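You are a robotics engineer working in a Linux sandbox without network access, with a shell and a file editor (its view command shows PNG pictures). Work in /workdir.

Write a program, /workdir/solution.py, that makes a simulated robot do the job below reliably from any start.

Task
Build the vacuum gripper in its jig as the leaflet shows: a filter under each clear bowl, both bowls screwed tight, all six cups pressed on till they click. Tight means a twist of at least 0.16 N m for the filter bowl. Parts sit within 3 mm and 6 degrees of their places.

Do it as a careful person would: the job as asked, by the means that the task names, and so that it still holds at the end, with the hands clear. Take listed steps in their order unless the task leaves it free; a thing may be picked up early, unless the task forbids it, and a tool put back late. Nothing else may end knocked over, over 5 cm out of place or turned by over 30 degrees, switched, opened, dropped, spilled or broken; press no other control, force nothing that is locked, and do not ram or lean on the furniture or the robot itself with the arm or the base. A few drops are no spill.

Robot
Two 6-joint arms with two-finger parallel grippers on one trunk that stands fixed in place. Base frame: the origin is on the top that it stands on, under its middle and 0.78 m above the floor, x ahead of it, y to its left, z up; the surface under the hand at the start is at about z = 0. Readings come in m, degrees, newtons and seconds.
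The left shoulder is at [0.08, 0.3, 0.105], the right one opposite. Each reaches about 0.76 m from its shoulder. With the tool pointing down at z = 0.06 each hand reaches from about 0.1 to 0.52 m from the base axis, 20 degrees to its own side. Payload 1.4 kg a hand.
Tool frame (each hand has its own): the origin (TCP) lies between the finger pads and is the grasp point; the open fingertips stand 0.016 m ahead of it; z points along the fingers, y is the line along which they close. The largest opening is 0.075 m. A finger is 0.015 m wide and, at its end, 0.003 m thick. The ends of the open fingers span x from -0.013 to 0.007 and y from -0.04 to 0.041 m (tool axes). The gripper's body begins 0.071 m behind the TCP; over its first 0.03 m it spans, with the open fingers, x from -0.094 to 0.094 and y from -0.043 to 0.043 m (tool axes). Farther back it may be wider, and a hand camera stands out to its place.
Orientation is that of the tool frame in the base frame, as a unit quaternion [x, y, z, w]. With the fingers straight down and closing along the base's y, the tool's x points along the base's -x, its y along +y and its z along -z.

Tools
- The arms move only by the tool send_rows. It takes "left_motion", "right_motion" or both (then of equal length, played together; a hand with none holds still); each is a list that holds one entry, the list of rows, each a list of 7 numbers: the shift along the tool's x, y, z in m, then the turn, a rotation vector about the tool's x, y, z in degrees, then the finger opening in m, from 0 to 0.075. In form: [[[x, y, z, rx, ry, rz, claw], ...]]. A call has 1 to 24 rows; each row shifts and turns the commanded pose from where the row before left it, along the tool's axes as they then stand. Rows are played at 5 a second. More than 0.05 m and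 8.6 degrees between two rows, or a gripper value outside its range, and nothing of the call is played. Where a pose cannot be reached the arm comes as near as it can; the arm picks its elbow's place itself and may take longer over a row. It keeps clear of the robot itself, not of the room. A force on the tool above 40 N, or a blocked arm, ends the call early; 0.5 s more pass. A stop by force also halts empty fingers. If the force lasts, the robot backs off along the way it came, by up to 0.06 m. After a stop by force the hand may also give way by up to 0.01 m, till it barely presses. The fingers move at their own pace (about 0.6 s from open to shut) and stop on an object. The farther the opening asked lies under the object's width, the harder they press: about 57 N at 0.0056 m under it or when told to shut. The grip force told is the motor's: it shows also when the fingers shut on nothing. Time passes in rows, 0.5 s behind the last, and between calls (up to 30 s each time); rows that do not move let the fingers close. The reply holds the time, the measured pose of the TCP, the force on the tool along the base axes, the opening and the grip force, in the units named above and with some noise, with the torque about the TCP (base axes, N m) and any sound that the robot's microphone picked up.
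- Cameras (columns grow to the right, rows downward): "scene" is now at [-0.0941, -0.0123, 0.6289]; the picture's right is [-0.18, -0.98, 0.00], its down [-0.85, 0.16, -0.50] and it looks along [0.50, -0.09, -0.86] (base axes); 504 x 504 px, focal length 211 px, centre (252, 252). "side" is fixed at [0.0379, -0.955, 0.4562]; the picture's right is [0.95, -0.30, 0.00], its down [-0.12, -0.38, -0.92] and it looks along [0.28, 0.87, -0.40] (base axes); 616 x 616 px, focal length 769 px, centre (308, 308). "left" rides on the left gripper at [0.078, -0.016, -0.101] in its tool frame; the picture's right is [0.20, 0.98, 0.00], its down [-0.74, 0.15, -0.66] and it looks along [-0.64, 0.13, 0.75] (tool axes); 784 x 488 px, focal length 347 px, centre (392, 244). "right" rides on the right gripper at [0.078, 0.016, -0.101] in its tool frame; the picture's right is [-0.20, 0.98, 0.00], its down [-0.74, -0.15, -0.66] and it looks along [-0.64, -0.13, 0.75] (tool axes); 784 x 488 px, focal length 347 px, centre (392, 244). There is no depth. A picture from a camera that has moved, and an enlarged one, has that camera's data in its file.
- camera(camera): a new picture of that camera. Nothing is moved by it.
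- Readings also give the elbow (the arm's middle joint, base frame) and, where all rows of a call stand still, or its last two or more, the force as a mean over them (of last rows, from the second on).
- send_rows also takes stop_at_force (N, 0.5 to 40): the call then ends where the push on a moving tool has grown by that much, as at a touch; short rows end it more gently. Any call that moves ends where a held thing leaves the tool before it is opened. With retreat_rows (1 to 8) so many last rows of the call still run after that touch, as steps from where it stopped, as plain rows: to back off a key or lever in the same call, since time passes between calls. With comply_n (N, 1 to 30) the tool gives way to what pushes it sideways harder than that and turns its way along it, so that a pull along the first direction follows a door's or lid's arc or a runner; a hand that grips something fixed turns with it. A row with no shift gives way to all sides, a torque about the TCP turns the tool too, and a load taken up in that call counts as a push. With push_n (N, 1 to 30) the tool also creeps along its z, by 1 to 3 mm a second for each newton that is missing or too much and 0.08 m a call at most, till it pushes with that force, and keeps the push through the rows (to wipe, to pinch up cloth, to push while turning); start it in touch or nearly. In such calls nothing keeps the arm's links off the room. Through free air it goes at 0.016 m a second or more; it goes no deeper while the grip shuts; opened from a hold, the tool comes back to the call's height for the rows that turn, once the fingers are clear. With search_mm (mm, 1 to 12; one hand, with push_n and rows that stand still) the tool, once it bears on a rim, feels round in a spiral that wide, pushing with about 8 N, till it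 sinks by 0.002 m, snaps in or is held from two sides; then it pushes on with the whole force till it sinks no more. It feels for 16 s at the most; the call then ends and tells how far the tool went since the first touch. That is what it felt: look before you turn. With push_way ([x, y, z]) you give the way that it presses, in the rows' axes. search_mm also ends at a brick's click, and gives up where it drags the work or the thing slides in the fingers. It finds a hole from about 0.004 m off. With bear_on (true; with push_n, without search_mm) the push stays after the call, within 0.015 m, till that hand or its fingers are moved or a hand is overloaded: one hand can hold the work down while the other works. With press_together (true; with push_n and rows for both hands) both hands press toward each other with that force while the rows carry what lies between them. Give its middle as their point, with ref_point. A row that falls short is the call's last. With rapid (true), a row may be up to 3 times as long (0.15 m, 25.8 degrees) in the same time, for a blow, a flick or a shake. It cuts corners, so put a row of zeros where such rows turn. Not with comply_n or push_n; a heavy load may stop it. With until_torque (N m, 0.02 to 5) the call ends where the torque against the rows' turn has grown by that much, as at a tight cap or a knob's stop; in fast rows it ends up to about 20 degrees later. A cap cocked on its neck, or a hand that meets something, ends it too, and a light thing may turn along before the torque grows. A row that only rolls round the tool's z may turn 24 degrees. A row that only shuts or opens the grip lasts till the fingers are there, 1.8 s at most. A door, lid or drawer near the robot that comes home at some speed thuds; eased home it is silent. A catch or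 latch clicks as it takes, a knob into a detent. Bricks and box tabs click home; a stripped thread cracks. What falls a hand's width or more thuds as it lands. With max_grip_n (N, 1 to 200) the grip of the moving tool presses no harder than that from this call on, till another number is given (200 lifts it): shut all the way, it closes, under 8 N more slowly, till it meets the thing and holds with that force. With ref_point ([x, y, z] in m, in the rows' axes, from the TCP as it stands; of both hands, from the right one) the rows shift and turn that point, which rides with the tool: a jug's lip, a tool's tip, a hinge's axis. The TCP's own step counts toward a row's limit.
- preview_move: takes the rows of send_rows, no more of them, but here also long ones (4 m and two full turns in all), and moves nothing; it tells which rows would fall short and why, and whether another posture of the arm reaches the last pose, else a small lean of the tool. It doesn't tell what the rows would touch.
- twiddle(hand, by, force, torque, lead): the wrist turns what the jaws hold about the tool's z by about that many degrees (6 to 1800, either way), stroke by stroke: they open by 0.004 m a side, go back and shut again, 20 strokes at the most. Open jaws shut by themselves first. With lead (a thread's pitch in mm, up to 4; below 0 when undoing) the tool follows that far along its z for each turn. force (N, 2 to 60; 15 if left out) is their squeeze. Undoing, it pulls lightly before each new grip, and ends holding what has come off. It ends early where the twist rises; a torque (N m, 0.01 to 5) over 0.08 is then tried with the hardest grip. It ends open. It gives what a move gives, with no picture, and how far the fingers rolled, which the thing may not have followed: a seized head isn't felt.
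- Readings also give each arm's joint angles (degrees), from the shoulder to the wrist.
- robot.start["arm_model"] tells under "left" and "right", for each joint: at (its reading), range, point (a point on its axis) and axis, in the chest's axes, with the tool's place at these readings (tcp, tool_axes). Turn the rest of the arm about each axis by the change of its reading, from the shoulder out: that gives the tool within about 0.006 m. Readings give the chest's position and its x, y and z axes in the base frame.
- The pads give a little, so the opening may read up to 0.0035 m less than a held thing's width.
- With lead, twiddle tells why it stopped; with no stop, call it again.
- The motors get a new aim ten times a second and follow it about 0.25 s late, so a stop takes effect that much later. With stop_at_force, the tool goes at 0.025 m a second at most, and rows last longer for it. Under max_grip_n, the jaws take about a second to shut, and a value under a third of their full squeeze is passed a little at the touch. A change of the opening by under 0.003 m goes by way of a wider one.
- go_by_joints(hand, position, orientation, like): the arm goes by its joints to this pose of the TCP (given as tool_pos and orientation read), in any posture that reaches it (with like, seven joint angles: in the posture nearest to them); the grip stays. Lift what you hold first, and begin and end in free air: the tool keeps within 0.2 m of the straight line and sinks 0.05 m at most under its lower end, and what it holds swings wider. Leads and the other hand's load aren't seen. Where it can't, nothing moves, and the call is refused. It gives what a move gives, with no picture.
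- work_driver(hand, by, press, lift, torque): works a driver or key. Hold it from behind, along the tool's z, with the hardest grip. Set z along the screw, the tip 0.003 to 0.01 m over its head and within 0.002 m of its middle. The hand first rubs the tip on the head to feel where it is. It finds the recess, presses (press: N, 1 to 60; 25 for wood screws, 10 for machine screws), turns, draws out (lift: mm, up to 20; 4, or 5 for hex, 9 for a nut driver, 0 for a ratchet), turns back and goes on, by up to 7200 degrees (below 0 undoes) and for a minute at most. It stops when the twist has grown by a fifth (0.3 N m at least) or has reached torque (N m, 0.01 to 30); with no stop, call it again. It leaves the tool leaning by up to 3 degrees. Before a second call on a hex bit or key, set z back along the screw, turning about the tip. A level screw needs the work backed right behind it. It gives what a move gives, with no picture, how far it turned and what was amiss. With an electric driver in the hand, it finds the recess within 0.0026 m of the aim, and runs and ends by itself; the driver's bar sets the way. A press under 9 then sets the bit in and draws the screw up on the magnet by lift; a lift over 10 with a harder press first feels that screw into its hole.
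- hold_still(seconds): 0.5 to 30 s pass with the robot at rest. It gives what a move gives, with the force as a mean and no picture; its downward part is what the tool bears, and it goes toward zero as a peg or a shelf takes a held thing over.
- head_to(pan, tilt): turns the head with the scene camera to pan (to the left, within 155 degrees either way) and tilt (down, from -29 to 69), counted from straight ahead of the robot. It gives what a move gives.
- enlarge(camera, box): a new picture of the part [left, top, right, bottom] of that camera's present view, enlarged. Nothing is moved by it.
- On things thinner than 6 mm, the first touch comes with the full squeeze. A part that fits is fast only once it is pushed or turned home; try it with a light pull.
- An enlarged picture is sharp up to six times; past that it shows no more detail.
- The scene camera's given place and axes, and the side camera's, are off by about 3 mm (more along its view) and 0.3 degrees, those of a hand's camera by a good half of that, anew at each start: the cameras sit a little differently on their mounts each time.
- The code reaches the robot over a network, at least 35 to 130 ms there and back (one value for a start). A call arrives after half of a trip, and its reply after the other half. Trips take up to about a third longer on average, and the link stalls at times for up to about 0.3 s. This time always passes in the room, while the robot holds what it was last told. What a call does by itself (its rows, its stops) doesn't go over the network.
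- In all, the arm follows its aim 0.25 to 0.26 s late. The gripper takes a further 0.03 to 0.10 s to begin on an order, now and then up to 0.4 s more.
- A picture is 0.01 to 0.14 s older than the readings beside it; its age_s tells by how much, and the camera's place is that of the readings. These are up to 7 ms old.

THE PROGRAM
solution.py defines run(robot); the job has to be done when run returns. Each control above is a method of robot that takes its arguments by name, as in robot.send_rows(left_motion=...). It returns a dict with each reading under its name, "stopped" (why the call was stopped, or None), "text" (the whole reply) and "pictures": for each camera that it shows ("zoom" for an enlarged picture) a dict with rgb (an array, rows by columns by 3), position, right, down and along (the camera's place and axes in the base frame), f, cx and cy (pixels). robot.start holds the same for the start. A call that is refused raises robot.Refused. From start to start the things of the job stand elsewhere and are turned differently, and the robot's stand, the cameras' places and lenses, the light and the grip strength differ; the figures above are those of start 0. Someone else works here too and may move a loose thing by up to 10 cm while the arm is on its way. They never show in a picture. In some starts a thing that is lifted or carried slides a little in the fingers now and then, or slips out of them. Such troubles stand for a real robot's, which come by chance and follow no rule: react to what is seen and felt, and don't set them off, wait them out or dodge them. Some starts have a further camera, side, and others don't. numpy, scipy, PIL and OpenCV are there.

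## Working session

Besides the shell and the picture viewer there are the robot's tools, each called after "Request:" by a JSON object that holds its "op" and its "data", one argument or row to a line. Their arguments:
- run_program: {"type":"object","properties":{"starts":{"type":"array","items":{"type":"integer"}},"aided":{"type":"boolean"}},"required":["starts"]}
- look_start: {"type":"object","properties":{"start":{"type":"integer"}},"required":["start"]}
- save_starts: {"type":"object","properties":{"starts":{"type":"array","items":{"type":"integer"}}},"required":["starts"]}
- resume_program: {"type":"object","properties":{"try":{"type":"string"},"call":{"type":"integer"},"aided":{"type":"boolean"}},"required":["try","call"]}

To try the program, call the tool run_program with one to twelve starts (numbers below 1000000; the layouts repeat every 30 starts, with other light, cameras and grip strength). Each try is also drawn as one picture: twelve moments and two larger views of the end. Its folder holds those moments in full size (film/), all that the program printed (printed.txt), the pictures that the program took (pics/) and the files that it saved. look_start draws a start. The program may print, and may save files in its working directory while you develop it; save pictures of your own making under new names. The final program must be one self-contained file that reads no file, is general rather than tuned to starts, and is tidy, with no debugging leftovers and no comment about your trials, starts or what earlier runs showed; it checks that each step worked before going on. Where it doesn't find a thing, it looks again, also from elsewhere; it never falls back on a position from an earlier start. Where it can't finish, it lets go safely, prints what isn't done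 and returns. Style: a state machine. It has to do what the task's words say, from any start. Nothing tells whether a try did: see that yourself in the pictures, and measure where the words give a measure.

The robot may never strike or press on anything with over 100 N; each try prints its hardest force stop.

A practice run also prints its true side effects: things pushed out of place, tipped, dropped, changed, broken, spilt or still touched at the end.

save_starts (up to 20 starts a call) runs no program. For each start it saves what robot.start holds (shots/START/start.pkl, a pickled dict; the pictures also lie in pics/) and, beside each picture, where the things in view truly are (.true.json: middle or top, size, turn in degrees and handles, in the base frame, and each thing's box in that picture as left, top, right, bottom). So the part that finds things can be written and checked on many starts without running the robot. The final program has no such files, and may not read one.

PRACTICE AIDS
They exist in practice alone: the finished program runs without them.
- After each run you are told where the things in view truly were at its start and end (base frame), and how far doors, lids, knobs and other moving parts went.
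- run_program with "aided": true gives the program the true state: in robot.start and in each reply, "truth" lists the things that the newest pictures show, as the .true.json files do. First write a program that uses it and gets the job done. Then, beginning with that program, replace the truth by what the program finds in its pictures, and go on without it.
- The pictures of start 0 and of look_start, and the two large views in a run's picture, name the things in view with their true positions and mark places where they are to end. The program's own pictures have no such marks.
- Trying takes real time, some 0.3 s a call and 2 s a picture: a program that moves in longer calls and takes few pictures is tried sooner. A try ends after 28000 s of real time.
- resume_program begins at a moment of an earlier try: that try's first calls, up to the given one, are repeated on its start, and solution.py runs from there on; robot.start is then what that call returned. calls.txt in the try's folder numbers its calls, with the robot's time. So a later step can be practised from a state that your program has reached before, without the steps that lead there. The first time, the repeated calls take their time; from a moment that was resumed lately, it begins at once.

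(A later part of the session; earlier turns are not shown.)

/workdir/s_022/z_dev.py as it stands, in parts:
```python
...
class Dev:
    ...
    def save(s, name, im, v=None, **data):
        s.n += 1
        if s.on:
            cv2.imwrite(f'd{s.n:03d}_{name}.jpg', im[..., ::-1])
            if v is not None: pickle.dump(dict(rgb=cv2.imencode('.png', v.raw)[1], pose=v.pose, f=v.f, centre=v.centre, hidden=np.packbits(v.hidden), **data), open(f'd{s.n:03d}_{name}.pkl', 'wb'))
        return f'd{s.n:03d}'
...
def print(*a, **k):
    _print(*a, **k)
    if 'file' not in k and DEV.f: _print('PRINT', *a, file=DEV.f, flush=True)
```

Request:
{"op": "run_program", "data": {
  "starts": [144,141,135,139,147,124,121,123,125,127,129,131]
}}

```text
start 144: the program ran to its end; ended at 1049 s after 636 calls; force stops 0; side effects: none; picture: runs/022_start144/film.png
truly, at the start (base frame, m): filter middle [0.374, 0.088, 0.023], turned 38.0 degrees; filter middle [0.379, -0.234, 0.023], turned 109.0 degrees; filter bowl middle [0.214, 0.039, 0.031], turned 93.0 degrees; filter bowl middle [0.431, -0.258, 0.031], turned -135.0 degrees; large bellows cup middle [0.375, 0.275, 0.026], turned -90.0 degrees; small bellows cup middle [0.295, 0.195, 0.026], turned -90.0 degrees; large bellows cup middle [0.375, 0.195, 0.026], turned -90.0 degrees; large bellows cup middle [0.295, 0.275, 0.026], turned -90.0 degrees; small bellows cup middle [0.311, -0.408, 0.026], turned -41.0 degrees; large bellows cup middle [0.319, -0.259, 0.026], turned -95.0 degrees; gripper leaflet middle [0.55, 0.135, 0.133], turned -90.0 degrees; letter m middle [0.561, -0.138, 0.03], turned -98.0 degrees; letter r middle [0.641, -0.354, 0.072], turned -101.0 degrees; gripper manifold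 middle [0.324, -0.07, 0.046], turned -90.0 degrees; gripper kit board middle [0.315, -0.07, 0.016], turned -90.0 degrees; capital letter s middle [0.692, -0.368, 0.072], turned -105.0 degrees
truly, at the end (base frame, m): filter middle [0.314, -0.016, 0.063], turned 36.0 degrees; filter middle [0.314, -0.124, 0.063], turned -161.0 degrees; filter bowl middle [0.315, -0.016, 0.061], turned 78.0 degrees; filter bowl middle [0.315, -0.124, 0.061], turned -105.0 degrees; large bellows cup middle [0.35, -0.178, 0.09], turned -74.0 degrees; small bellows cup middle [0.351, -0.07, 0.09], turned -104.0 degrees; large bellows cup middle [0.351, 0.038, 0.09], turned -134.0 degrees; large bellows cup middle [0.279, 0.038, 0.09], turned -120.0 degrees; small bellows cup middle [0.279, -0.07, 0.09], turned 20.0 degrees; large bellows cup middle [0.278, -0.178, 0.09], turned -64.0 degrees
fetch: the fingers missed the filter
The gripper is built.

start 141: the program ran to its end; ended at 832 s after 540 calls; force stops 0; side effects: none; picture: runs/022_start141/film.png
truly, at the start (base frame, m): filter middle [0.474, -0.245, 0.009], turned 90.0 degrees; filter middle [0.265, -0.456, 0.023], turned -74.0 degrees; filter bowl middle [0.215, -0.105, 0.031], turned -146.0 degrees; filter bowl middle [0.389, -0.393, 0.031], turned 169.0 degrees; large bellows cup middle [0.375, 0.225, 0.026], turned -90.0 degrees; small bellows cup middle [0.262, 0.23, 0.026], turned -16.0 degrees; large bellows cup middle [0.375, 0.145, 0.026], turned -90.0 degrees; large bellows cup middle [0.242, 0.171, 0.026], turned -31.0 degrees; small bellows cup middle [0.282, -0.507, 0.026], turned 45.0 degrees; large bellows cup middle [0.474, -0.192, 0.017], turned -14.0 degrees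; gripper manifold middle [0.324, -0.12, 0.046], turned -90.0 degrees; letter m middle [0.561, -0.188, 0.03], turned -98.0 degrees; gripper kit board middle [0.315, -0.12, 0.016], turned -90.0 degrees; gripper leaflet middle [0.55, 0.085, 0.133], turned -90.0 degrees; letter r middle [0.641, -0.404, 0.072], turned -101.0 degrees; letter a middle [0.64, -0.464, 0.072], turned -11.0 degrees
truly, at the end (base frame, m): filter middle [0.315, -0.066, 0.063], turned 123.0 degrees; filter middle [0.314, -0.174, 0.063], turned -44.0 degrees; filter bowl middle [0.314, -0.066, 0.061], turned -125.0 degrees; filter bowl middle [0.314, -0.174, 0.061], turned -131.0 degrees; large bellows cup middle [0.35, -0.012, 0.09], turned -121.0 degrees; small bellows cup middle [0.35, -0.12, 0.09], turned -45.0 degrees; large bellows cup middle [0.278, -0.012, 0.09], turned -120.0 degrees; large bellows cup middle [0.278, -0.228, 0.09], turned -73.0 degrees; small bellows cup middle [0.278, -0.12, 0.09], turned 120.0 degrees; large bellows cup middle [0.35, -0.228, 0.09], turned -11.0 degrees
The gripper is built.

start 135: the program ran to its end; ended at 814 s after 555 calls; force stops 0; side effects: none; picture: runs/022_start135/film.png
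truly, at the start (base frame, m): filter middle [0.363, 0.034, 0.023], turned -168.0 degrees; filter middle [0.259, -0.441, 0.023], turned 111.0 degrees; filter bowl middle [0.368, -0.084, 0.031], turned 97.0 degrees; filter bowl middle [0.391, -0.237, 0.031], turned -99.0 degrees; large bellows cup middle [0.325, 0.275, 0.026], turned -90.0 degrees; small bellows cup middle [0.227, 0.202, 0.026], turned -54.0 degrees; large bellows cup middle [0.325, 0.195, 0.026], turned -90.0 degrees; large bellows cup middle [0.268, 0.267, 0.026], turned 47.0 degrees; small bellows cup middle [0.416, -0.178, 0.011], turned -77.0 degrees; large bellows cup middle [0.388, -0.381, 0.026], turned 176.0 degrees; gripper leaflet middle [0.5, 0.135, 0.133], turned -90.0 degrees; letter r middle [0.591, -0.354, 0.072], turned -101.0 degrees; letter m middle [0.511, -0.138, 0.03], turned -98.0 degrees; letter a middle [0.59, -0.414, 0.072], turned -11.0 degrees; capital letter s middle [0.642, -0.368, 0.072], turned -105.0 degrees; letter box middle [0.616, -0.433, 0.047], turned -102.0 degrees
truly, at the end (base frame, m): filter middle [0.265, -0.016, 0.063], turned 176.0 degrees; filter middle [0.264, -0.125, 0.063], turned 151.0 degrees; filter bowl middle [0.265, -0.124, 0.061], turned 110.0 degrees; filter bowl middle [0.265, -0.016, 0.061], turned -114.0 degrees; large bellows cup middle [0.301, 0.038, 0.09], turned -135.0 degrees; small bellows cup middle [0.229, -0.07, 0.09], turned -69.0 degrees; large bellows cup middle [0.229, 0.038, 0.09], turned -105.0 degrees; large bellows cup middle [0.3, -0.178, 0.09], turned 15.0 degrees; small bellows cup middle [0.301, -0.07, 0.09], turned 66.0 degrees; large bellows cup middle [0.228, -0.178, 0.09], turned -155.0 degrees
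The gripper is built.

start 139: the program ran to its end; ended at 867 s after 560 calls; force stops 0; side effects: none; picture: runs/022_start139/film.png
truly, at the start (base frame, m): filter middle [0.426, -0.068, 0.023], turned 90.0 degrees; filter middle [0.397, -0.384, 0.023], turned -82.0 degrees; filter bowl middle [0.229, 0.111, 0.031], turned -126.0 degrees; filter bowl middle [0.479, -0.284, 0.022], turned 158.0 degrees; large bellows cup middle [0.375, 0.175, 0.026], turned -90.0 degrees; small bellows cup middle [0.322, 0.126, 0.026], turned 38.0 degrees; large bellows cup middle [0.375, 0.095, 0.026], turned -90.0 degrees; large bellows cup middle [0.295, 0.175, 0.026], turned -90.0 degrees; small bellows cup middle [0.466, -0.443, 0.011], turned 87.0 degrees; large bellows cup middle [0.389, -0.492, 0.026], turned 25.0 degrees; gripper manifold middle [0.324, -0.17, 0.046], turned -90.0 degrees; gripper kit board middle [0.315, -0.17, 0.016], turned -90.0 degrees; letter m middle [0.561, -0.238, 0.03], turned -98.0 degrees; letter r middle [0.641, -0.454, 0.072], turned -101.0 degrees; gripper leaflet middle [0.55, 0.035, 0.133], turned -90.0 degrees; letter a middle [0.64, -0.514, 0.072], turned -11.0 degrees
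truly, at the end (base frame, m): filter middle [0.314, -0.116, 0.063], turned 105.0 degrees; filter middle [0.314, -0.224, 0.063], turned -53.0 degrees; filter bowl middle [0.314, -0.224, 0.061], turned -171.0 degrees; filter bowl middle [0.314, -0.116, 0.061], turned -156.0 degrees; large bellows cup middle [0.35, -0.278, 0.09], turned -120.0 degrees; small bellows cup middle [0.278, -0.17, 0.09], turned 20.0 degrees; large bellows cup middle [0.35, -0.062, 0.09], turned -102.0 degrees; large bellows cup middle [0.278, -0.062, 0.09], turned -117.0 degrees; small bellows cup middle [0.35, -0.17, 0.09], turned 99.0 degrees; large bellows cup middle [0.278, -0.278, 0.09], turned 77.0 degrees
mount: the right camera does not make out the manifold
fetch: the large cup is not where it was seen
The gripper is built.

start 147: the program ran to its end; ended at 930 s after 604 calls; force stops 0; side effects: none; picture: runs/022_start147/film.png
truly, at the start (base frame, m): filter middle [0.342, 0.167, 0.023], turned 134.0 degrees; filter middle [0.469, -0.142, 0.014], turned -41.0 degrees; filter bowl middle [0.212, -0.11, 0.031], turned -31.0 degrees; filter bowl middle [0.384, -0.395, 0.031], turned -85.0 degrees; large bellows cup middle [0.375, 0.325, 0.026], turned -90.0 degrees; small bellows cup middle [0.312, 0.235, 0.026], turned 47.0 degrees; large bellows cup middle [0.375, 0.245, 0.026], turned -90.0 degrees; large bellows cup middle [0.247, 0.338, 0.026], turned 144.0 degrees; small bellows cup middle [0.467, -0.321, 0.011], turned 99.0 degrees; large bellows cup middle [0.268, -0.277, 0.026], turned 122.0 degrees; gripper leaflet middle [0.55, 0.185, 0.133], turned -90.0 degrees; letter r middle [0.641, -0.304, 0.072], turned -101.0 degrees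; letter a middle [0.64, -0.364, 0.072], turned -11.0 degrees; letter m middle [0.561, -0.088, 0.03], turned -98.0 degrees; letter box middle [0.666, -0.383, 0.047], turned -102.0 degrees; capital letter s middle [0.692, -0.318, 0.072], turned -105.0 degrees
truly, at the end (base frame, m): filter middle [0.314, 0.034, 0.063], turned 118.0 degrees; filter middle [0.314, -0.074, 0.063], turned -10.0 degrees; filter bowl middle [0.315, 0.034, 0.061], turned -32.0 degrees; filter bowl middle [0.314, -0.074, 0.061], turned -27.0 degrees; large bellows cup middle [0.279, 0.088, 0.09], turned -120.0 degrees; small bellows cup middle [0.279, -0.02, 0.09], turned 1.0 degrees; large bellows cup middle [0.351, 0.088, 0.09], turned -120.0 degrees; large bellows cup middle [0.278, -0.128, 0.09], turned 53.0 degrees; small bellows cup middle [0.351, -0.02, 0.09], turned 93.0 degrees; large bellows cup middle [0.35, -0.128, 0.09], turned -178.0 degrees
The gripper is built.

start 124: the program ran to its end; ended at 896 s after 562 calls; force stops 0; side effects: none; picture: runs/022_start124/film.png
truly, at the start (base frame, m): filter middle [0.354, 0.148, 0.023], turned -43.0 degrees; filter middle [0.425, -0.028, 0.023], turned -114.0 degrees; filter bowl middle [0.401, 0.166, 0.031], turned 14.0 degrees; filter bowl middle [0.432, -0.152, 0.031], turned 91.0 degrees; large bellows cup middle [0.375, 0.325, 0.026], turned -90.0 degrees; small bellows cup middle [0.292, 0.271, 0.026], turned 177.0 degrees; large bellows cup middle [0.375, 0.245, 0.026], turned -90.0 degrees; large bellows cup middle [0.295, 0.325, 0.026], turned -90.0 degrees; small bellows cup middle [0.363, -0.274, 0.026], turned -95.0 degrees; large bellows cup middle [0.47, -0.324, 0.016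], turned -114.0 degrees; gripper leaflet middle [0.55, 0.185, 0.133], turned -90.0 degrees; letter r middle [0.641, -0.304, 0.072], turned -101.0 degrees; letter a middle [0.64, -0.364, 0.072], turned -11.0 degrees; letter m middle [0.561, -0.088, 0.03], turned -98.0 degrees; letter box middle [0.666, -0.383, 0.047], turned -102.0 degrees; capital letter s middle [0.692, -0.318, 0.072], turned -105.0 degrees
truly, at the end (base frame, m): filter middle [0.315, 0.034, 0.063], turned -27.0 degrees; filter middle [0.314, -0.074, 0.063], turned -114.0 degrees; filter bowl middle [0.315, 0.034, 0.061], turned -1.0 degrees; filter bowl middle [0.314, -0.074, 0.061], turned 106.0 degrees; large bellows cup middle [0.279, 0.088, 0.09], turned -120.0 degrees; small bellows cup middle [0.351, -0.02, 0.09], turned 162.0 degrees; large bellows cup middle [0.351, 0.088, 0.09], turned -119.0 degrees; large bellows cup middle [0.278, -0.128, 0.09], turned -164.0 degrees; small bellows cup middle [0.279, -0.02, 0.09], turned -65.0 degrees; large bellows cup middle [0.35, -0.128, 0.09], turned -91.0 degrees
The gripper is built.

start 121: the program ran to its end; ended at 779 s after 506 calls; force stops 0; side effects: none; picture: runs/022_start121/film.png
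truly, at the start (base frame, m): filter middle [0.274, 0.055, 0.023], turned -77.0 degrees; filter middle [0.287, -0.338, 0.023], turned -86.0 degrees; filter bowl middle [0.152, -0.176, 0.031], turned -14.0 degrees; filter bowl middle [0.382, -0.244, 0.031], turned -90.0 degrees; large bellows cup middle [0.325, 0.225, 0.026], turned -90.0 degrees; small bellows cup middle [0.198, 0.224, 0.026], turned -153.0 degrees; large bellows cup middle [0.325, 0.145, 0.026], turned -90.0 degrees; large bellows cup middle [0.204, 0.148, 0.026], turned 171.0 degrees; small bellows cup middle [0.361, -0.502, 0.026], turned -19.0 degrees; large bellows cup middle [0.368, -0.325, 0.026], turned -17.0 degrees; letter m middle [0.511, -0.188, 0.03], turned -98.0 degrees; letter r middle [0.591, -0.404, 0.072], turned -101.0 degrees; gripper leaflet middle [0.5, 0.085, 0.133], turned -90.0 degrees; gripper manifold middle [0.274, -0.12, 0.046], turned -90.0 degrees; gripper kit board middle [0.265, -0.12, 0.016], turned -90.0 degrees; letter a middle [0.59, -0.464, 0.072], turned -11.0 degrees
truly, at the end (base frame, m): filter middle [0.265, -0.066, 0.063], turned -107.0 degrees; filter middle [0.264, -0.174, 0.063], turned -25.0 degrees; filter bowl middle [0.265, -0.174, 0.061], turned 1.0 degrees; filter bowl middle [0.265, -0.066, 0.061], turned -90.0 degrees; large bellows cup middle [0.301, -0.012, 0.09], turned -124.0 degrees; small bellows cup middle [0.301, -0.12, 0.09], turned 177.0 degrees; large bellows cup middle [0.229, -0.227, 0.09], turned -149.0 degrees; large bellows cup middle [0.229, -0.011, 0.09], turned 157.0 degrees; small bellows cup middle [0.229, -0.119, 0.09], turned 56.0 degrees; large bellows cup middle [0.301, -0.228, 0.09], turned 13.0 degrees
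The gripper is built.

start 123: the program ran to its end; ended at 823 s after 531 calls; force stops 0; side effects: none; picture: runs/022_start123/film.png
truly, at the start (base frame, m): filter middle [0.428, -0.059, 0.023], turned -125.0 degrees; filter middle [0.346, -0.384, 0.023], turned -32.0 degrees; filter bowl middle [0.2, -0.116, 0.031], turned -176.0 degrees; filter bowl middle [0.427, -0.399, 0.031], turned -60.0 degrees; large bellows cup middle [0.375, 0.175, 0.026], turned -90.0 degrees; small bellows cup middle [0.295, 0.095, 0.026], turned -90.0 degrees; large bellows cup middle [0.375, 0.095, 0.026], turned -90.0 degrees; large bellows cup middle [0.295, 0.175, 0.026], turned -90.0 degrees; small bellows cup middle [0.444, -0.244, 0.026], turned -95.0 degrees; large bellows cup middle [0.436, -0.291, 0.026], turned 94.0 degrees; gripper manifold middle [0.324, -0.17, 0.046], turned -90.0 degrees; gripper kit board middle [0.315, -0.17, 0.016], turned -90.0 degrees; letter m middle [0.561, -0.238, 0.03], turned -98.0 degrees; letter r middle [0.641, -0.454, 0.072], turned -101.0 degrees; gripper leaflet middle [0.55, 0.035, 0.133], turned -90.0 degrees; letter a middle [0.64, -0.514, 0.072], turned -11.0 degrees
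truly, at the end (base frame, m): filter middle [0.315, -0.116, 0.063], turned -155.0 degrees; filter middle [0.314, -0.223, 0.063], turned 28.0 degrees; filter bowl middle [0.314, -0.223, 0.061], turned 169.0 degrees; filter bowl middle [0.315, -0.115, 0.061], turned -30.0 degrees; large bellows cup middle [0.351, -0.061, 0.09], turned -104.0 degrees; small bellows cup middle [0.351, -0.169, 0.09], turned -134.0 degrees; large bellows cup middle [0.279, -0.061, 0.09], turned -119.0 degrees; large bellows cup middle [0.35, -0.277, 0.09], turned -119.0 degrees; small bellows cup middle [0.279, -0.169, 0.09], turned -95.0 degrees; large bellows cup middle [0.278, -0.277, 0.09], turned 94.0 degrees
fetch: the filter is not where it was seen
The gripper is built.

start 125: the program ran to its end; ended at 775 s after 514 calls; force stops 0; side effects: none; picture: runs/022_start125/film.png
truly, at the start (base frame, m): filter middle [0.434, -0.149, 0.023], turned 10.0 degrees; filter middle [0.419, -0.187, 0.023], turned -138.0 degrees; filter bowl middle [0.208, 0.026, 0.031], turned -72.0 degrees; filter bowl middle [0.519, -0.369, 0.022], turned -24.0 degrees; large bellows cup middle [0.375, 0.225, 0.026], turned -90.0 degrees; small bellows cup middle [0.33, 0.151, 0.026], turned -175.0 degrees; large bellows cup middle [0.375, 0.145, 0.026], turned -90.0 degrees; large bellows cup middle [0.277, 0.189, 0.026], turned -151.0 degrees; small bellows cup middle [0.476, -0.206, 0.017], turned -15.0 degrees; large bellows cup middle [0.543, -0.268, 0.017], turned -172.0 degrees; gripper manifold middle [0.324, -0.12, 0.046], turned -90.0 degrees; letter m middle [0.561, -0.188, 0.03], turned -98.0 degrees; gripper kit board middle [0.315, -0.12, 0.016],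 turned -90.0 degrees; gripper leaflet middle [0.55, 0.085, 0.133], turned -90.0 degrees; letter r middle [0.641, -0.404, 0.072], turned -101.0 degrees; letter a middle [0.64, -0.464, 0.072], turned -11.0 degrees
truly, at the end (base frame, m): filter middle [0.314, -0.174, 0.063], turned 10.0 degrees; filter middle [0.314, -0.066, 0.063], turned -110.0 degrees; filter bowl middle [0.314, -0.066, 0.061], turned -162.0 degrees; filter bowl middle [0.314, -0.174, 0.061], turned 20.0 degrees; large bellows cup middle [0.35, -0.012, 0.09], turned -121.0 degrees; small bellows cup middle [0.35, -0.12, 0.09], turned 156.0 degrees; large bellows cup middle [0.278, -0.012, 0.09], turned -120.0 degrees; large bellows cup middle [0.278, -0.228, 0.09], turned 165.0 degrees; small bellows cup middle [0.278, -0.12, 0.09], turned -15.0 degrees; large bellows cup middle [0.35, -0.228, 0.09], turned -142.0 degrees
The gripper is built.

start 127: the program ran to its end; ended at 781 s after 508 calls; force stops 0; side effects: none; picture: runs/022_start127/film.png
truly, at the start (base frame, m): filter middle [0.258, 0.103, 0.023], turned 107.0 degrees; filter middle [0.285, -0.439, 0.023], turned 50.0 degrees; filter bowl middle [0.26, 0.216, 0.031], turned 180.0 degrees; filter bowl middle [0.446, -0.184, 0.022], turned -8.0 degrees; large bellows cup middle [0.325, 0.275, 0.026], turned -90.0 degrees; small bellows cup middle [0.215, 0.195, 0.026], turned -70.0 degrees; large bellows cup middle [0.325, 0.195, 0.026], turned -90.0 degrees; large bellows cup middle [0.194, 0.279, 0.026], turned 17.0 degrees; small bellows cup middle [0.259, -0.362, 0.026], turned 135.0 degrees; large bellows cup middle [0.264, -0.255, 0.026], turned -142.0 degrees; gripper leaflet middle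 [0.5, 0.135, 0.133], turned -90.0 degrees; letter r middle [0.591, -0.354, 0.072], turned -101.0 degrees; letter m middle [0.511, -0.138, 0.03], turned -98.0 degrees; letter box middle [0.616, -0.433, 0.047], turned -102.0 degrees; gripper manifold middle [0.274, -0.07, 0.046], turned -90.0 degrees; gripper kit board middle [0.265, -0.07, 0.016], turned -90.0 degrees
truly, at the end (base frame, m): filter middle [0.265, -0.016, 0.063], turned 64.0 degrees; filter middle [0.265, -0.124, 0.063], turned 110.0 degrees; filter bowl middle [0.265, -0.016, 0.061], turned 151.0 degrees; filter bowl middle [0.264, -0.124, 0.061], turned 7.0 degrees; large bellows cup middle [0.229, 0.038, 0.09], turned -135.0 degrees; small bellows cup middle [0.301, -0.07, 0.09], turned -100.0 degrees; large bellows cup middle [0.301, 0.038, 0.09], turned -120.0 degrees; large bellows cup middle [0.3, -0.178, 0.09], turned -13.0 degrees; small bellows cup middle [0.229, -0.07, 0.09], turned -179.0 degrees; large bellows cup middle [0.228, -0.178, 0.09], turned -113.0 degrees
The gripper is built.

start 129: the program ran to its end; ended at 777 s after 516 calls; force stops 0; side effects: none; picture: runs/022_start129/film.png
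truly, at the start (base frame, m): filter middle [0.311, 0.091, 0.023], turned 110.0 degrees; filter middle [0.246, -0.439, 0.023], turned -116.0 degrees; filter bowl middle [0.208, 0.059, 0.031], turned -139.0 degrees; filter bowl middle [0.247, -0.387, 0.031], turned 33.0 degrees; large bellows cup middle [0.375, 0.275, 0.026], turned -90.0 degrees; small bellows cup middle [0.257, 0.203, 0.026], turned 7.0 degrees; large bellows cup middle [0.375, 0.195, 0.026], turned -90.0 degrees; large bellows cup middle [0.309, 0.25, 0.026], turned 164.0 degrees; small bellows cup middle [0.3, -0.401, 0.026], turned 88.0 degrees; large bellows cup middle [0.346, -0.37, 0.026], turned 81.0 degrees; gripper leaflet middle [0.55, 0.135, 0.133], turned -90.0 degrees; letter m middle [0.561, -0.138, 0.03], turned -98.0 degrees; letter r middle [0.641, -0.354, 0.072], turned -101.0 degrees; gripper manifold middle [0.324, -0.07, 0.046], turned -90.0 degrees; gripper kit board middle [0.315, -0.07, 0.016], turned -90.0 degrees; capital letter s middle [0.692, -0.368, 0.072], turned -105.0 degrees
truly, at the end (base frame, m): filter middle [0.316, -0.016, 0.063], turned 50.0 degrees; filter middle [0.315, -0.124, 0.063], turned -21.0 degrees; filter bowl middle [0.315, -0.016, 0.061], turned -155.0 degrees; filter bowl middle [0.315, -0.124, 0.061], turned 112.0 degrees; large bellows cup middle [0.279, 0.038, 0.09], turned -121.0 degrees; small bellows cup middle [0.351, -0.07, 0.09], turned -23.0 degrees; large bellows cup middle [0.351, 0.038, 0.09], turned -120.0 degrees; large bellows cup middle [0.35, -0.178, 0.09], turned 134.0 degrees; small bellows cup middle [0.279, -0.07, 0.09], turned 118.0 degrees; large bellows cup middle [0.278, -0.178, 0.09], turned 127.0 degrees
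The gripper is built.

start 131: the program ran to its end; ended at 774 s after 500 calls; force stops 0; side effects: none; picture: runs/022_start131/film.png
truly, at the start (base frame, m): filter middle [0.375, -0.213, 0.023], turned 118.0 degrees; filter middle [0.366, -0.412, 0.023], turned -51.0 degrees; filter bowl middle [0.238, 0.046, 0.031], turned -49.0 degrees; filter bowl middle [0.384, -0.356, 0.031], turned 146.0 degrees; large bellows cup middle [0.325, 0.175, 0.026], turned -90.0 degrees; small bellows cup middle [0.256, 0.158, 0.026], turned 104.0 degrees; large bellows cup middle [0.325, 0.095, 0.026], turned -90.0 degrees; large bellows cup middle [0.191, 0.127, 0.026], turned 80.0 degrees; small bellows cup middle [0.191, -0.383, 0.026], turned -132.0 degrees; large bellows cup middle [0.369, -0.256, 0.026], turned 1.0 degrees; letter m middle [0.511, -0.238, 0.03], turned -98.0 degrees; gripper manifold middle [0.274, -0.17, 0.046], turned -90.0 degrees; gripper kit board middle [0.265, -0.17, 0.016], turned -90.0 degrees; letter r middle [0.591, -0.454, 0.072], turned -101.0 degrees; gripper leaflet middle [0.5, 0.035, 0.133], turned -90.0 degrees; letter a middle [0.59, -0.514, 0.072], turned -11.0 degrees
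truly, at the end (base frame, m): filter middle [0.265, -0.225, 0.063], turned 113.0 degrees; filter middle [0.265, -0.116, 0.063], turned 54.0 degrees; filter bowl middle [0.265, -0.116, 0.061], turned -94.0 degrees; filter bowl middle [0.265, -0.224, 0.061], turned 160.0 degrees; large bellows cup middle [0.228, -0.278, 0.09], turned -179.0 degrees; small bellows cup middle [0.229, -0.17, 0.09], turned 60.0 degrees; large bellows cup middle [0.301, -0.062, 0.09], turned -149.0 degrees; large bellows cup middle [0.3, -0.278, 0.09], turned 35.0 degrees; small bellows cup middle [0.301, -0.17, 0.09], turned -42.0 degrees; large bellows cup middle [0.229, -0.062, 0.09], turned 31.0 degrees
The gripper is built.
```

```bash
cd /workdir && md5sum solution.py && ls runs/022_start144 && ls runs/022_start144/pics | wc -l && head -c 2500 runs/022_start144/calls.txt; echo; cat chk.py; for d in runs/022_*; do echo $d $(grep -c -i snap $d/calls.txt) $(grep -c -i -E "thud|crack" $d/calls.txt); done
```

```text
df2ab04328ead0469912c95f80e00c7a  solution.py
calls.txt
film
film.png
pics
printed.txt
solution.py
148
1 0.8 s go_by_joints
2 2.1 s send_rows
3 7.5 s send_rows
4 9.6 s send_rows
5 10.4 s go_by_joints
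6 11.7 s send_rows
7 17.1 s send_rows
8 19.1 s send_rows
9 20.3 s head_to
10 20.4 s camera
11 20.6 s enlarge
12 20.9 s enlarge
13 21.3 s enlarge
14 22.6 s enlarge
15 23.9 s enlarge
16 25.5 s enlarge
17 32.1 s send_rows
18 33.1 s send_rows
19 34.1 s go_by_joints
20 37.6 s send_rows
21 37.7 s camera
22 38.8 s go_by_joints
23 42.4 s send_rows
24 42.6 s camera
25 43.6 s go_by_joints
26 48.3 s send_rows
27 48.4 s camera
28 49.5 s go_by_joints
29 54.9 s send_rows
30 56.4 s send_rows
31 56.5 s camera
32 57.5 s go_by_joints
33 63.0 s send_rows
34 64.0 s send_rows
35 69.4 s send_rows
36 70.7 s send_rows
37 76.2 s send_rows
38 77.2 s send_rows
39 78.3 s go_by_joints
40 81.1 s send_rows
41 81.2 s camera
42 82.3 s go_by_joints
43 85.3 s send_rows
44 85.5 s camera
45 86.5 s go_by_joints
46 91.9 s send_rows
47 93.0 s send_rows
48 93.1 s camera
49 94.2 s go_by_joints
50 99.6 s send_rows
51 99.7 s camera
52 101.3 s go_by_joints
53 104.3 s send_rows
54 104.5 s enlarge
55 106.3 s send_rows
56 107.8 s send_rows
57 109.0 s send_rows
58 110.5 s send_rows
59 112.7 s send_rows
60 113.7 s go_by_joints
61 118.3 s send_rows
62 118.4 s enlarge
63 119.0 s camera
64 120.5 s send_rows
65 121.5 s send_rows
66 122.6 s send_rows
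67 123.6 s send_rows
68 124.6 s send_rows
69 125.7 s send_rows
70 126.7 s send_rows
71 127.8 s send_rows
72 128.8 s send_rows
73 129.8 s send_rows
74 130.9 s send_rows
75 131.9 s send_rows
76 133.0 s send_rows
77 134.0 s send_rows
78 135.5 s send_rows
79 137.7 s send_rows
80 137.8 s enlarge
81 139.4 s go_by_joints
82 142.3 s send_rows
83 147.7 s send_rows
84 149.0 s send_rows
85 154.4 s send_rows
86 155.4 s send_rows
87 156.4 s go_by_joints
88 160.4 s send_rows
89 160.6 s enlarge
90 161.9 s go_by_joints
91 164.3 s send_rows
92 164.5 s enlarge
93 166.5 s send_rows
94 168.0 s send_rows
95 169.4 s send_rows
96 170.4 s send_rows
97 171.6 s send_rows
98 173.0 s send_rows
99 174.1 s send_rows
100 175.5 s send_rows
101 177.7 s send_rows
102 178.7 s go_by_joints
103 182.3 s send_rows
104 187.8 s send_rows
105 189.0 s send_rows
106 189.1 s enlarge
107 190.3 s enlarge
108 191.5 s enlarge
109 193.0 s enlarge
110 199.8 s send_rows
111 200.8 s send_rows
112 201.8 s go_by_joints
113 204.8 s send_rows
114 204.9 s enlarge
115 206.8 s send_rows
116 208.3 s send_rows
117 209.7 s send_rows
118 210.8 s send_rows
119 212.2 s send_rows
120 214.4 s send_rows
121 215.4 s go_by_joints
122 219.
import re,glob,sys
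for f in sorted(glob.glob(f'runs/{sys.argv[1]}*/log.txt')):
    L=open(f).read().split('\n');tq=[];T=[];snaps=0;other=set();press=0;minclear=99
    for l in L:
        m=re.match(r'\s+turn (\S+) (\S+) \[.*\] (\S+) (\S+)',l)
        if m: T.append((float(m[2]),float(m[3]),m[4]))
        if l.startswith('== check_bowl'):
            idle=sorted(t[1] for t in T if t[0]>2);tq.append('left %.2f idle %.2f end %.2f wind %s'%(T[-1][0],idle[len(idle)//2] if idle else -1,T[-1][1],T[-1][2]));T=[]
        if '!!' in l:
            if 'snap' in l: snaps+=1
            elif 'heard' in l or 'stopped' in l: other.add(l[l.index('[') if '[' in l else 0:][:70])
        if l.startswith('== press'): press+=1
        m=re.match(r'\s+travel \d+ (\S+) (\S+)',l)
        if m: minclear=min(minclear,int(m[1]))
    print(f[9:-8],'snaps',snaps,'press',press,'clear',minclear,' | '.join(tq),other or '')
runs/022_start121 0 0
runs/022_start123 0 0
runs/022_start124 0 0
runs/022_start125 0 0
runs/022_start127 0 0
runs/022_start129 0 0
runs/022_start131 0 0
runs/022_start135 0 0
runs/022_start139 0 0
runs/022_start141 0 0
runs/022_start144 0 0
runs/022_start147 0 0
```

View /workdir/runs/022_start144/film.png

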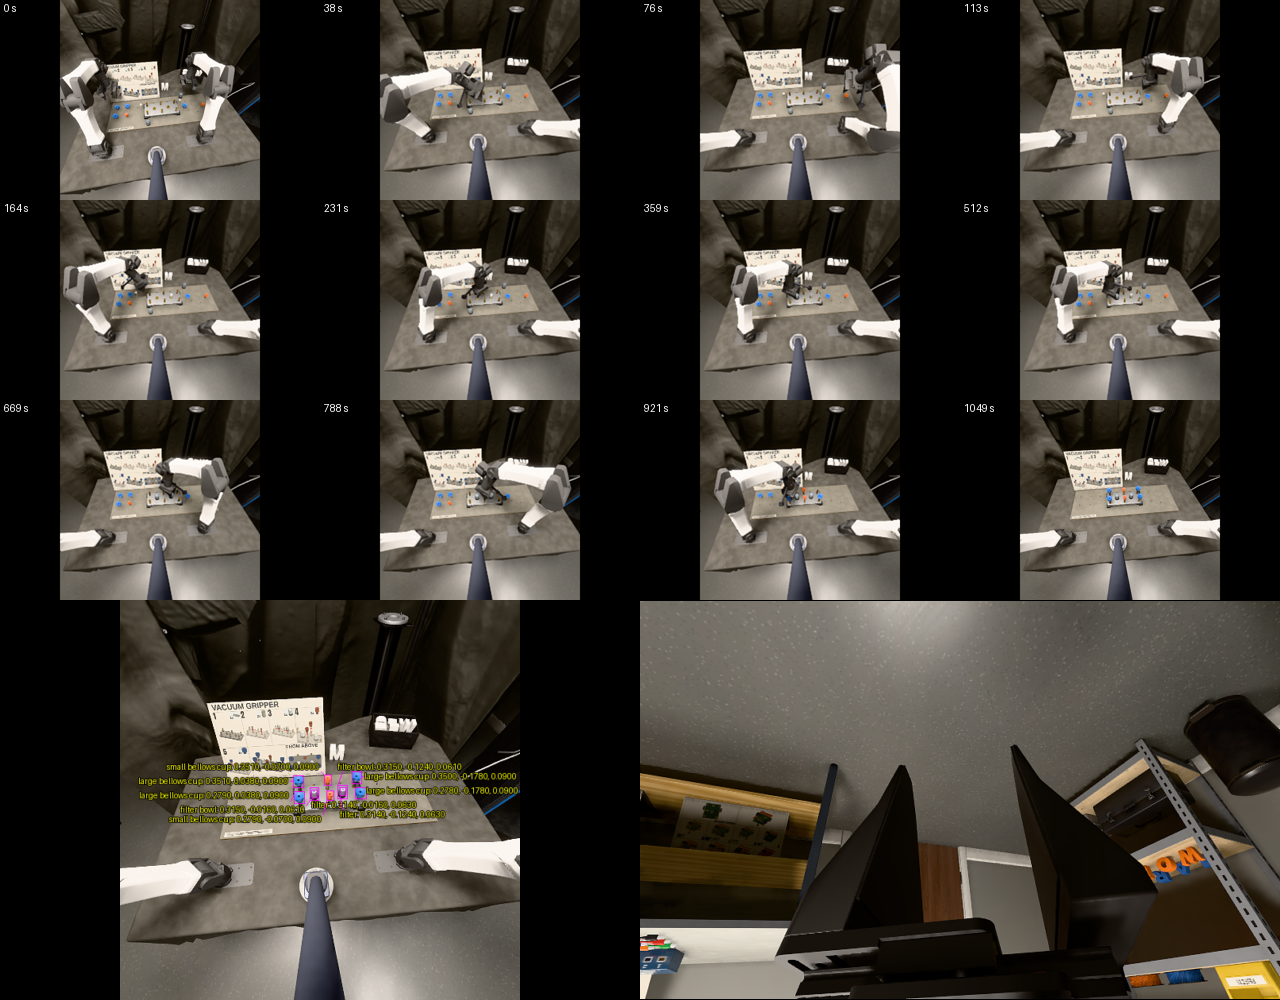

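```bash
cd /workdir && ls runs/022_start144/pics | grep -v json | tr '\n' ' '; echo; cat runs/022_start144/printed.txt; python - <<'E'
import glob,re
for s in (144,139,123):
    L=[l.split() for l in open(f'runs/022_start{s}/calls.txt')]
    P=[(l[0],l[1],l[3]) for l in L if l[3] in('camera','enlarge')]
    F=sorted(glob.glob(f'runs/022_start{s}/pics/*.png'))+sorted(glob.glob(f'runs/022_start{s}/pics/*.jpg'))
    print(s,len(P),len(F)); print(' '.join(f'{a}{c[0]}' for a,b,c in P))
E
```

```text
000_left.png 000_right.png 000_scene.png 000_side.png 012_scene.png 013_zoom.png 014_zoom.png 015_zoom.png 016_zoom.png 017_zoom.png 018_zoom.png 026_left.png 029_left.png 033_left.png 039_left.png 052_right.png 056_right.png 062_right.png 066_right.png 069_zoom.png 079_zoom.png 080_right.png 100_zoom.png 111_zoom.png 115_zoom.png 131_zoom.png 132_zoom.png 133_zoom.png 134_zoom.png 141_zoom.png 151_zoom.png 152_left.png 172_zoom.png 176_zoom.png 188_zoom.png 189_left.png 207_zoom.png 210_left.png 211_zoom.png 371_left.png 372_zoom.png 382_zoom.png 390_zoom.png 391_right.png 410_zoom.png 413_right.png 414_zoom.png 488_right.png 489_zoom.png 492_zoom.png 502_zoom.png 503_right.png 521_zoom.png 524_zoom.png 534_zoom.png 535_right.png 555_zoom.png 558_zoom.png 566_zoom.png 567_right.png 579_zoom.png 588_zoom.png 598_zoom.png 599_left.png 613_zoom.png 616_zoom.png 626_zoom.png 627_left.png 641_zoom.png 651_zoom.png 665_zoom.png 666_right.png 687_zoom.png 692_zoom.png 
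fetch: the fingers missed the filter
The gripper is built.
144 70 74
10c 11e 12e 13e 14e 15e 16e 21c 24c 27c 31c 41c 44c 48c 51c 54e 62e 63c 80e 89e 92e 106e 107e 108e 109e 114e 123e 124c 143e 146e 157e 158c 175e 178c 179e 327c 328e 337e 345e 346c 364e 367c 368e 438c 439e 442e 452e 453c 470e 473e 483e 484c 503e 506e 514e 515c 526e 535e 545e 546c 559e 562e 572e 573c 587e 596e 610e 611c 631e 636e
139 76 80
10c 11e 12e 13e 14e 15e 16e 21c 24c 27c 30c 39c 42c 45c 48c 51e 59e 60c 77e 80e 89e 90c 110e 113e 122e 123c 145e 148c 149e 214c 215e 218e 226e 227c 243e 246c 247e 315c 316e 319e 329e 330c 346e 349e 358e 372e 382e 383c 385e 388e 407e 416e 417c 431e 434e 442e 443e 444e 445e 450e 458e 459c 472e 475e 483e 484c 497e 506e 514e 515c 525e 528e 540e 541c 555e 560e
123 69 73
10c 11e 12e 13e 14e 15e 16e 21c 24c 27c 30c 39c 42c 45c 49c 52e 60e 61c 80e 83e 91e 92e 93e 94e 99e 110e 111c 129e 132e 142e 143c 160e 163c 164e 236c 237e 240e 248e 249c 266e 269c 270e 346c 347e 350e 361e 362c 373e 376e 384e 385c 399e 402e 410e 411c 425e 428e 437e 438c 453e 462e 472e 473c 488e 497e 508e 509c 526e 531e
```

```bash
cd /workdir && cat > sheet.py <<'E'
import sys
from PIL import Image,ImageDraw
def sheet(files,out,w=420,cols=3):
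    h=int(w*0.7);S=Image.new('RGB',(w*cols,h*((len(files)+cols-1)//cols)))
    for i,f in enumerate(files):
        im=Image.open(f).convert('RGB');im.thumbnail((w,h));ImageDraw.Draw(im).text((4,4),f.split('/')[1][4:]+' '+f.split('/')[-1],fill=(255,255,0));S.paste(im,(i%cols*w,i//cols*h))
    S.save(out)
if __name__=='__main__': sheet(sys.argv[2:],sys.argv[1])
E
p=runs/022_start144/pics; python sheet.py v/a.png $p/015_zoom.png $p/111_zoom.png $p/115_zoom.png $p/131_zoom.png $p/132_zoom.png $p/141_zoom.png; ls runs/022_start139/pics | grep -v json | tr '\n' ' '
```

```text
000_left.png 000_right.png 000_scene.png 000_side.png 012_scene.png 013_zoom.png 014_zoom.png 015_zoom.png 016_zoom.png 017_zoom.png 018_zoom.png 026_left.png 029_left.png 033_left.png 037_left.png 048_right.png 052_right.png 056_right.png 060_right.png 064_zoom.png 074_zoom.png 075_right.png 095_zoom.png 098_zoom.png 109_zoom.png 110_right.png 132_zoom.png 136_zoom.png 146_zoom.png 147_right.png 171_zoom.png 175_right.png 176_zoom.png 248_right.png 249_zoom.png 252_zoom.png 261_zoom.png 262_right.png 279_zoom.png 282_right.png 283_zoom.png 356_right.png 357_zoom.png 361_zoom.png 371_zoom.png 372_right.png 389_zoom.png 392_zoom.png 402_zoom.png 416_zoom.png 427_zoom.png 428_right.png 430_zoom.png 433_zoom.png 453_zoom.png 462_zoom.png 463_right.png 478_zoom.png 481_zoom.png 489_zoom.png 490_zoom.png 492_zoom.png 493_zoom.png 498_zoom.png 506_zoom.png 507_left.png 521_zoom.png 524_zoom.png 532_zoom.png 533_left.png 547_zoom.png 556_zoom.png 564_zoom.png 565_right.png 576_zoom.png 579_zoom.png 591_zoom.png 592_right.png 607_zoom.png 612_zoom.png 
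```

View /workdir/v/a.png

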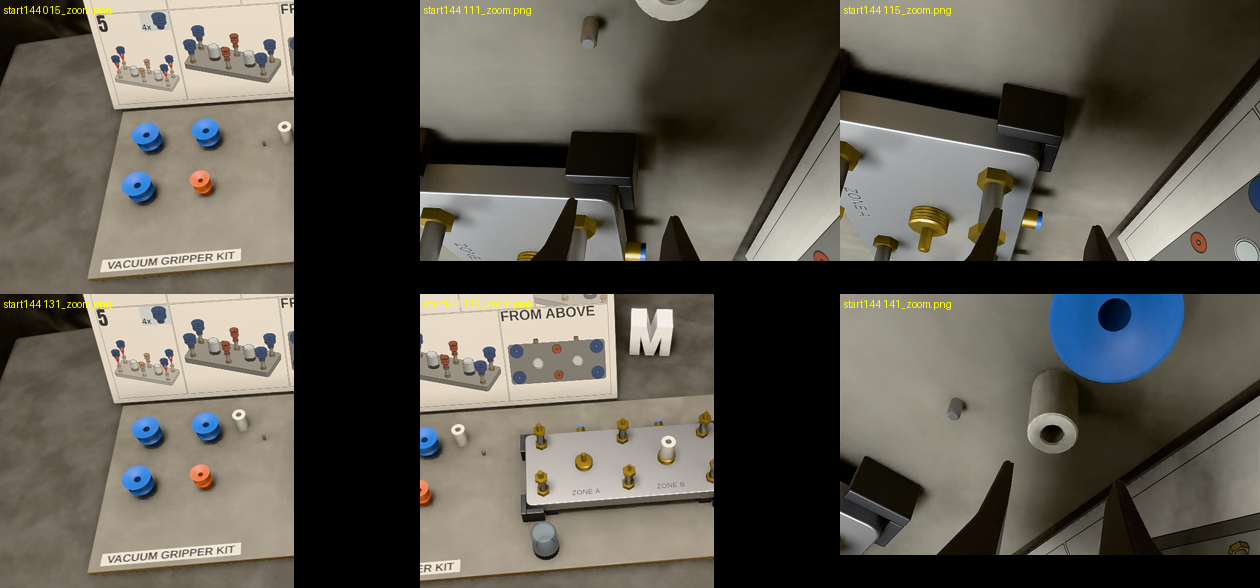

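```bash
cd /workdir && cat s/z_dev.py; cat meas_test.py; grep -h -A4 "^== fetch" runs/021_start83/log.txt | head -30
```

```text
import os, time, pickle, traceback
np.set_printoptions(precision=2, suppress=True, linewidth=200)
class Dev:
    def __init__(s):
        s.on = 'runs' in os.getcwd(); s.f = open('log.txt', 'a') if s.on else None; s.n = 0; s.t = 0; s.t0 = time.time(); s.force = 0
    def log(s, *a):
        a = [round(float(x), 2) if isinstance(x, (float, np.floating)) else x for x in a]
        if s.f: print('  ', *a, file=s.f, flush=True)
        elif getattr(s, 'loud', 0): print(*a)
    def note(s, arm, r):
        s.t = r.get('time_s', s.t); s.calls = getattr(s, 'calls', 0) + 1
        extra = [l for l in r.get('text', '').split('\n') if l and not l.startswith(('left_', 'right_', 'time_s', 'chest', 'head ', 'right joints', 'left joints'))]
        if (extra or r.get('stopped')) and s.t: s.log('!!', s.t, r.get('stopped'), extra)
    def state(s, job, st):
        if s.f: print(f'== {st.__name__} {job.arm.side} t={s.t} real={time.time() - s.t0:.0f} cpu={time.process_time():.0f}', file=s.f, flush=True)
    def draw(s, v, pieces, pose, im=None, colour=None):
        if im is None: im = (255 * (v.rgb / 255) ** 0.7 * np.where(v.hidden, 0.75, 1)[..., None]).astype(np.uint8)
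        o = outline(pieces, v, inv(v.pose) @ pose)
        if len(o.uv):
            off, w = nearest_edges(v, o, 2, colour)
            for uv, g in zip(np.round(o.uv).astype(int), (w > 0) & (np.abs(off) < 1)): im[uv[1]:uv[1] + 2, uv[0]:uv[0] + 2] = (0, 255, 0) if g else (255, 0, 255)
        return im
    def save(s, name, im, v=None, **data):
        s.n += 1
        if s.on:
            cv2.imwrite(f'd{s.n:03d}_{name}.jpg', im[..., ::-1])
            if v is not None: pickle.dump(dict(rgb=cv2.imencode('.png', v.raw)[1], pose=v.pose, f=v.f, centre=v.centre, hidden=np.packbits(v.hidden), **data), open(f'd{s.n:03d}_{name}.pkl', 'wb'))
        return f'd{s.n:03d}'
    def measured(s, v, part, found, hits):
        n = s.save('m_' + found.kind.name[:2], s.draw(v, found.kind.pieces, found.pose), v, kind=KINDS.index(part.kind), prior=part.pose, found=found.pose)
        s.log('measure', n, found.kind.name, 'score', found.score, 'hits', hits.mean(), 'moved', (found.centre - part.centre) / MM, 'axis', angle(found.axis, part.axis) / DEG)
    def room(s, v, solid):
        h = solid.sum(-1)[::-1, ::-1]; s.save('room', cv2.resize(cv2.applyColorMap((h * 4.5).astype(np.uint8), cv2.COLORMAP_JET), None, fx=3, fy=3), v); s.solid = solid
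    def located(s, v, pose, hits):
        s.log('located', s.save('loc', s.draw(v, MANIFOLD, pose, colour='brass'), v, found=pose), pose[:3, 3] / MM, turn_of(pose[:3, :3]) / DEG, hits.sum(), hits.mean())
    def scanned(s, v, found):
        im = s.draw(v, [], np.eye(4))
        for p in found: s.draw(v, p.kind.pieces, p.pose, im)
        s.log('scan', s.save('scan', im, v), ' '.join(f'{p.kind.name[0]}{p.score:.2f}' for p in found))
    def surveyed(s, job):
        for p in job.bench.parts: s.log('part', p.kind.name, p.score, p.centre / MM, p.axis)
        s.log('rests', len(job.bench.rests))
    def chosen(s, t):
        s.log('chosen', t.part.kind.name, t.arm.side, 'cost', t.cost, 'grip', round(t.grip[0] / DEG), t.grip[1] / MM, t.part.centre / MM, '->', type(t.place).__name__, t.place.pose[:3, 3] / MM, t.place.pose[:3, 2])
    def sighted(s, job, v, pose, hits):
        a = job.arm; e = gap(a.pose, job.bench.pose @ inv(pose) @ a.pose)
        s.log('sight', s.save('sight', s.draw(v, MANIFOLD, pose, colour='brass'), v, prior=job.bench.pose, found=pose, tool=a.pose), e[:3] / MM, e[3:] / DEG, hits.sum(), hits.mean())
DEV = Dev()
_init = View.__init__
def _view_init(self, picture, pose=None):
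    _init(self, picture, pose); self.raw = np.asarray(picture['rgb'])[..., :3].astype(np.uint8)
    self.given = frame(turn(turn_of(np.array([picture['right'], picture['down'], picture['along']], float).T)), picture['position'])
View.__init__ = _view_init
_print = print
def print(*a, **k):
    _print(*a, **k)
    if 'file' not in k and DEV.f: _print('PRINT', *a, file=DEV.f, flush=True)
exec(open('/workdir/dv.py').read())
import re
def one(a):
    f,st,h0,s0=a
    v,d=loadv(f);k=KINDS[d['kind']];p=Part(k,d['prior']);out=[]
    DEV.measured=lambda v,part,found,hits:out.append(hits.mean())
    t=time.time()
    if st=='fetch': m=measure(v,p,0.008,np.array([2,2,8])*DEG)
    else: m=measure(v,p,0.003,3*DEG)
    return f,st,k.name,h0,out[0],s0,m.score,(m.pose[:3,3]-d['found'][:3,3])/MM,time.time()-t
if __name__=='__main__':
    jobs=[]
    for r in sys.argv[1:]:
      for lg in sorted(glob.glob(f'runs/{r}*/log.txt')):
        for l in open(lg):
            if l.startswith('=='): st=l.split()[1]
            m=re.match(r'\s+measure (d\d+) .* score (\S+) hits (\S+)',l)
            if m and st!='inspect': jobs.append((glob.glob(lg[:-7]+m[1]+'_m_*.pkl')[0],st,float(m[3]),float(m[2])))
    from multiprocessing import Pool
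    cv2.setNumThreads(1)
    with Pool(2) as P: R=P.map(one,jobs)
    print(len(R),'time',np.mean([r[-1] for r in R]))
    for k in KINDS:
        for st in('fetch','mount','release','screw'):
            S=[r for r in R if r[1]==st and r[2]==k.name]
            if S: print(k.name,st,len(S),'hits %.2f -> %.2f'%(np.mean([r[3] for r in S]),np.mean([r[4] for r in S])),'min %.2f -> %.2f'%(min(r[3] for r in S),min(r[4] for r in S)),'moved>1mm',sum(norm(r[7])>1 for r in S))
    for r in R:
        if norm(r[7])>1.5: print(r[0][14:21],r[1],r[2],'hits %.2f %.2f score %.2f %.2f'%r[3:7],r[7])
== fetch right t=88.7 real=66 cpu=9
   travel 10 33 36
   lag [-0.34  0.36 -0.28  0.06 -0.31 -0.25]
   measure d015 filter score 0.88 hits 0.97 moved [-1.07 -1.19  2.  ] axis 0.52
   settle 1 [ 0.54 -0.4  -0.03]
--
== fetch right t=132.2 real=100 cpu=12
   travel 8 21 23
   lag [ 0.04  0.38 -0.16  0.22 -0.25 -0.44]
   measure d019 filter score 0.74 hits 0.95 moved [1.3  0.37 1.29] axis 0.25
   settle 1 [0.19 0.91 0.86]
--
== fetch right t=166.6 real=131 cpu=14
   travel 11 16 39
   lag [ 0.07  0.98 -1.2   0.71 -0.09  0.1 ]
   measure d023 bowl score 0.8 hits 0.87 moved [-0.16 -2.9   2.9 ] axis 1.21
   settle 1 [-0.41  0.46 -0.32]
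--
== fetch right t=343.3 real=302 cpu=18
   travel 10 15 32
   lag [-0.08  0.24  0.37 -0.24  0.25  0.05]
   measure d031 bowl score 0.81 hits 0.93 moved [ 0.94 -1.02 -0.19] axis 0.47
   settle 1 [ 0.17  0.83 -0.18]
--
== fetch right t=513.1 real=461 cpu=22
   travel 11 14 36
   lag [-0.12  0.5  -0.16 -0.06  0.02 -0.37]
   measure d039 small cup score 0.76 hits 0.93 moved [ 0.7  -0.88  2.86] axis 0.79
   settle 1 [ 0.6  -0.37 -2.4 ]
--
```

```bash
cd /workdir && p=runs/022_start139/pics; q=runs/022_start123/pics; ls $q | grep -v json | sed -n 22,34p | tr '\n' ' '; python sheet.py v/b.png $p/402_zoom.png $p/416_zoom.png $p/427_zoom.png $p/428_right.png $p/430_zoom.png $p/433_zoom.png $p/478_zoom.png $p/481_zoom.png $p/489_zoom.png
```

```text
077_right.png 099_zoom.png 103_zoom.png 113_zoom.png 114_zoom.png 115_zoom.png 116_zoom.png 122_zoom.png 135_zoom.png 136_right.png 156_zoom.png 159_zoom.png 171_zoom.png 
```

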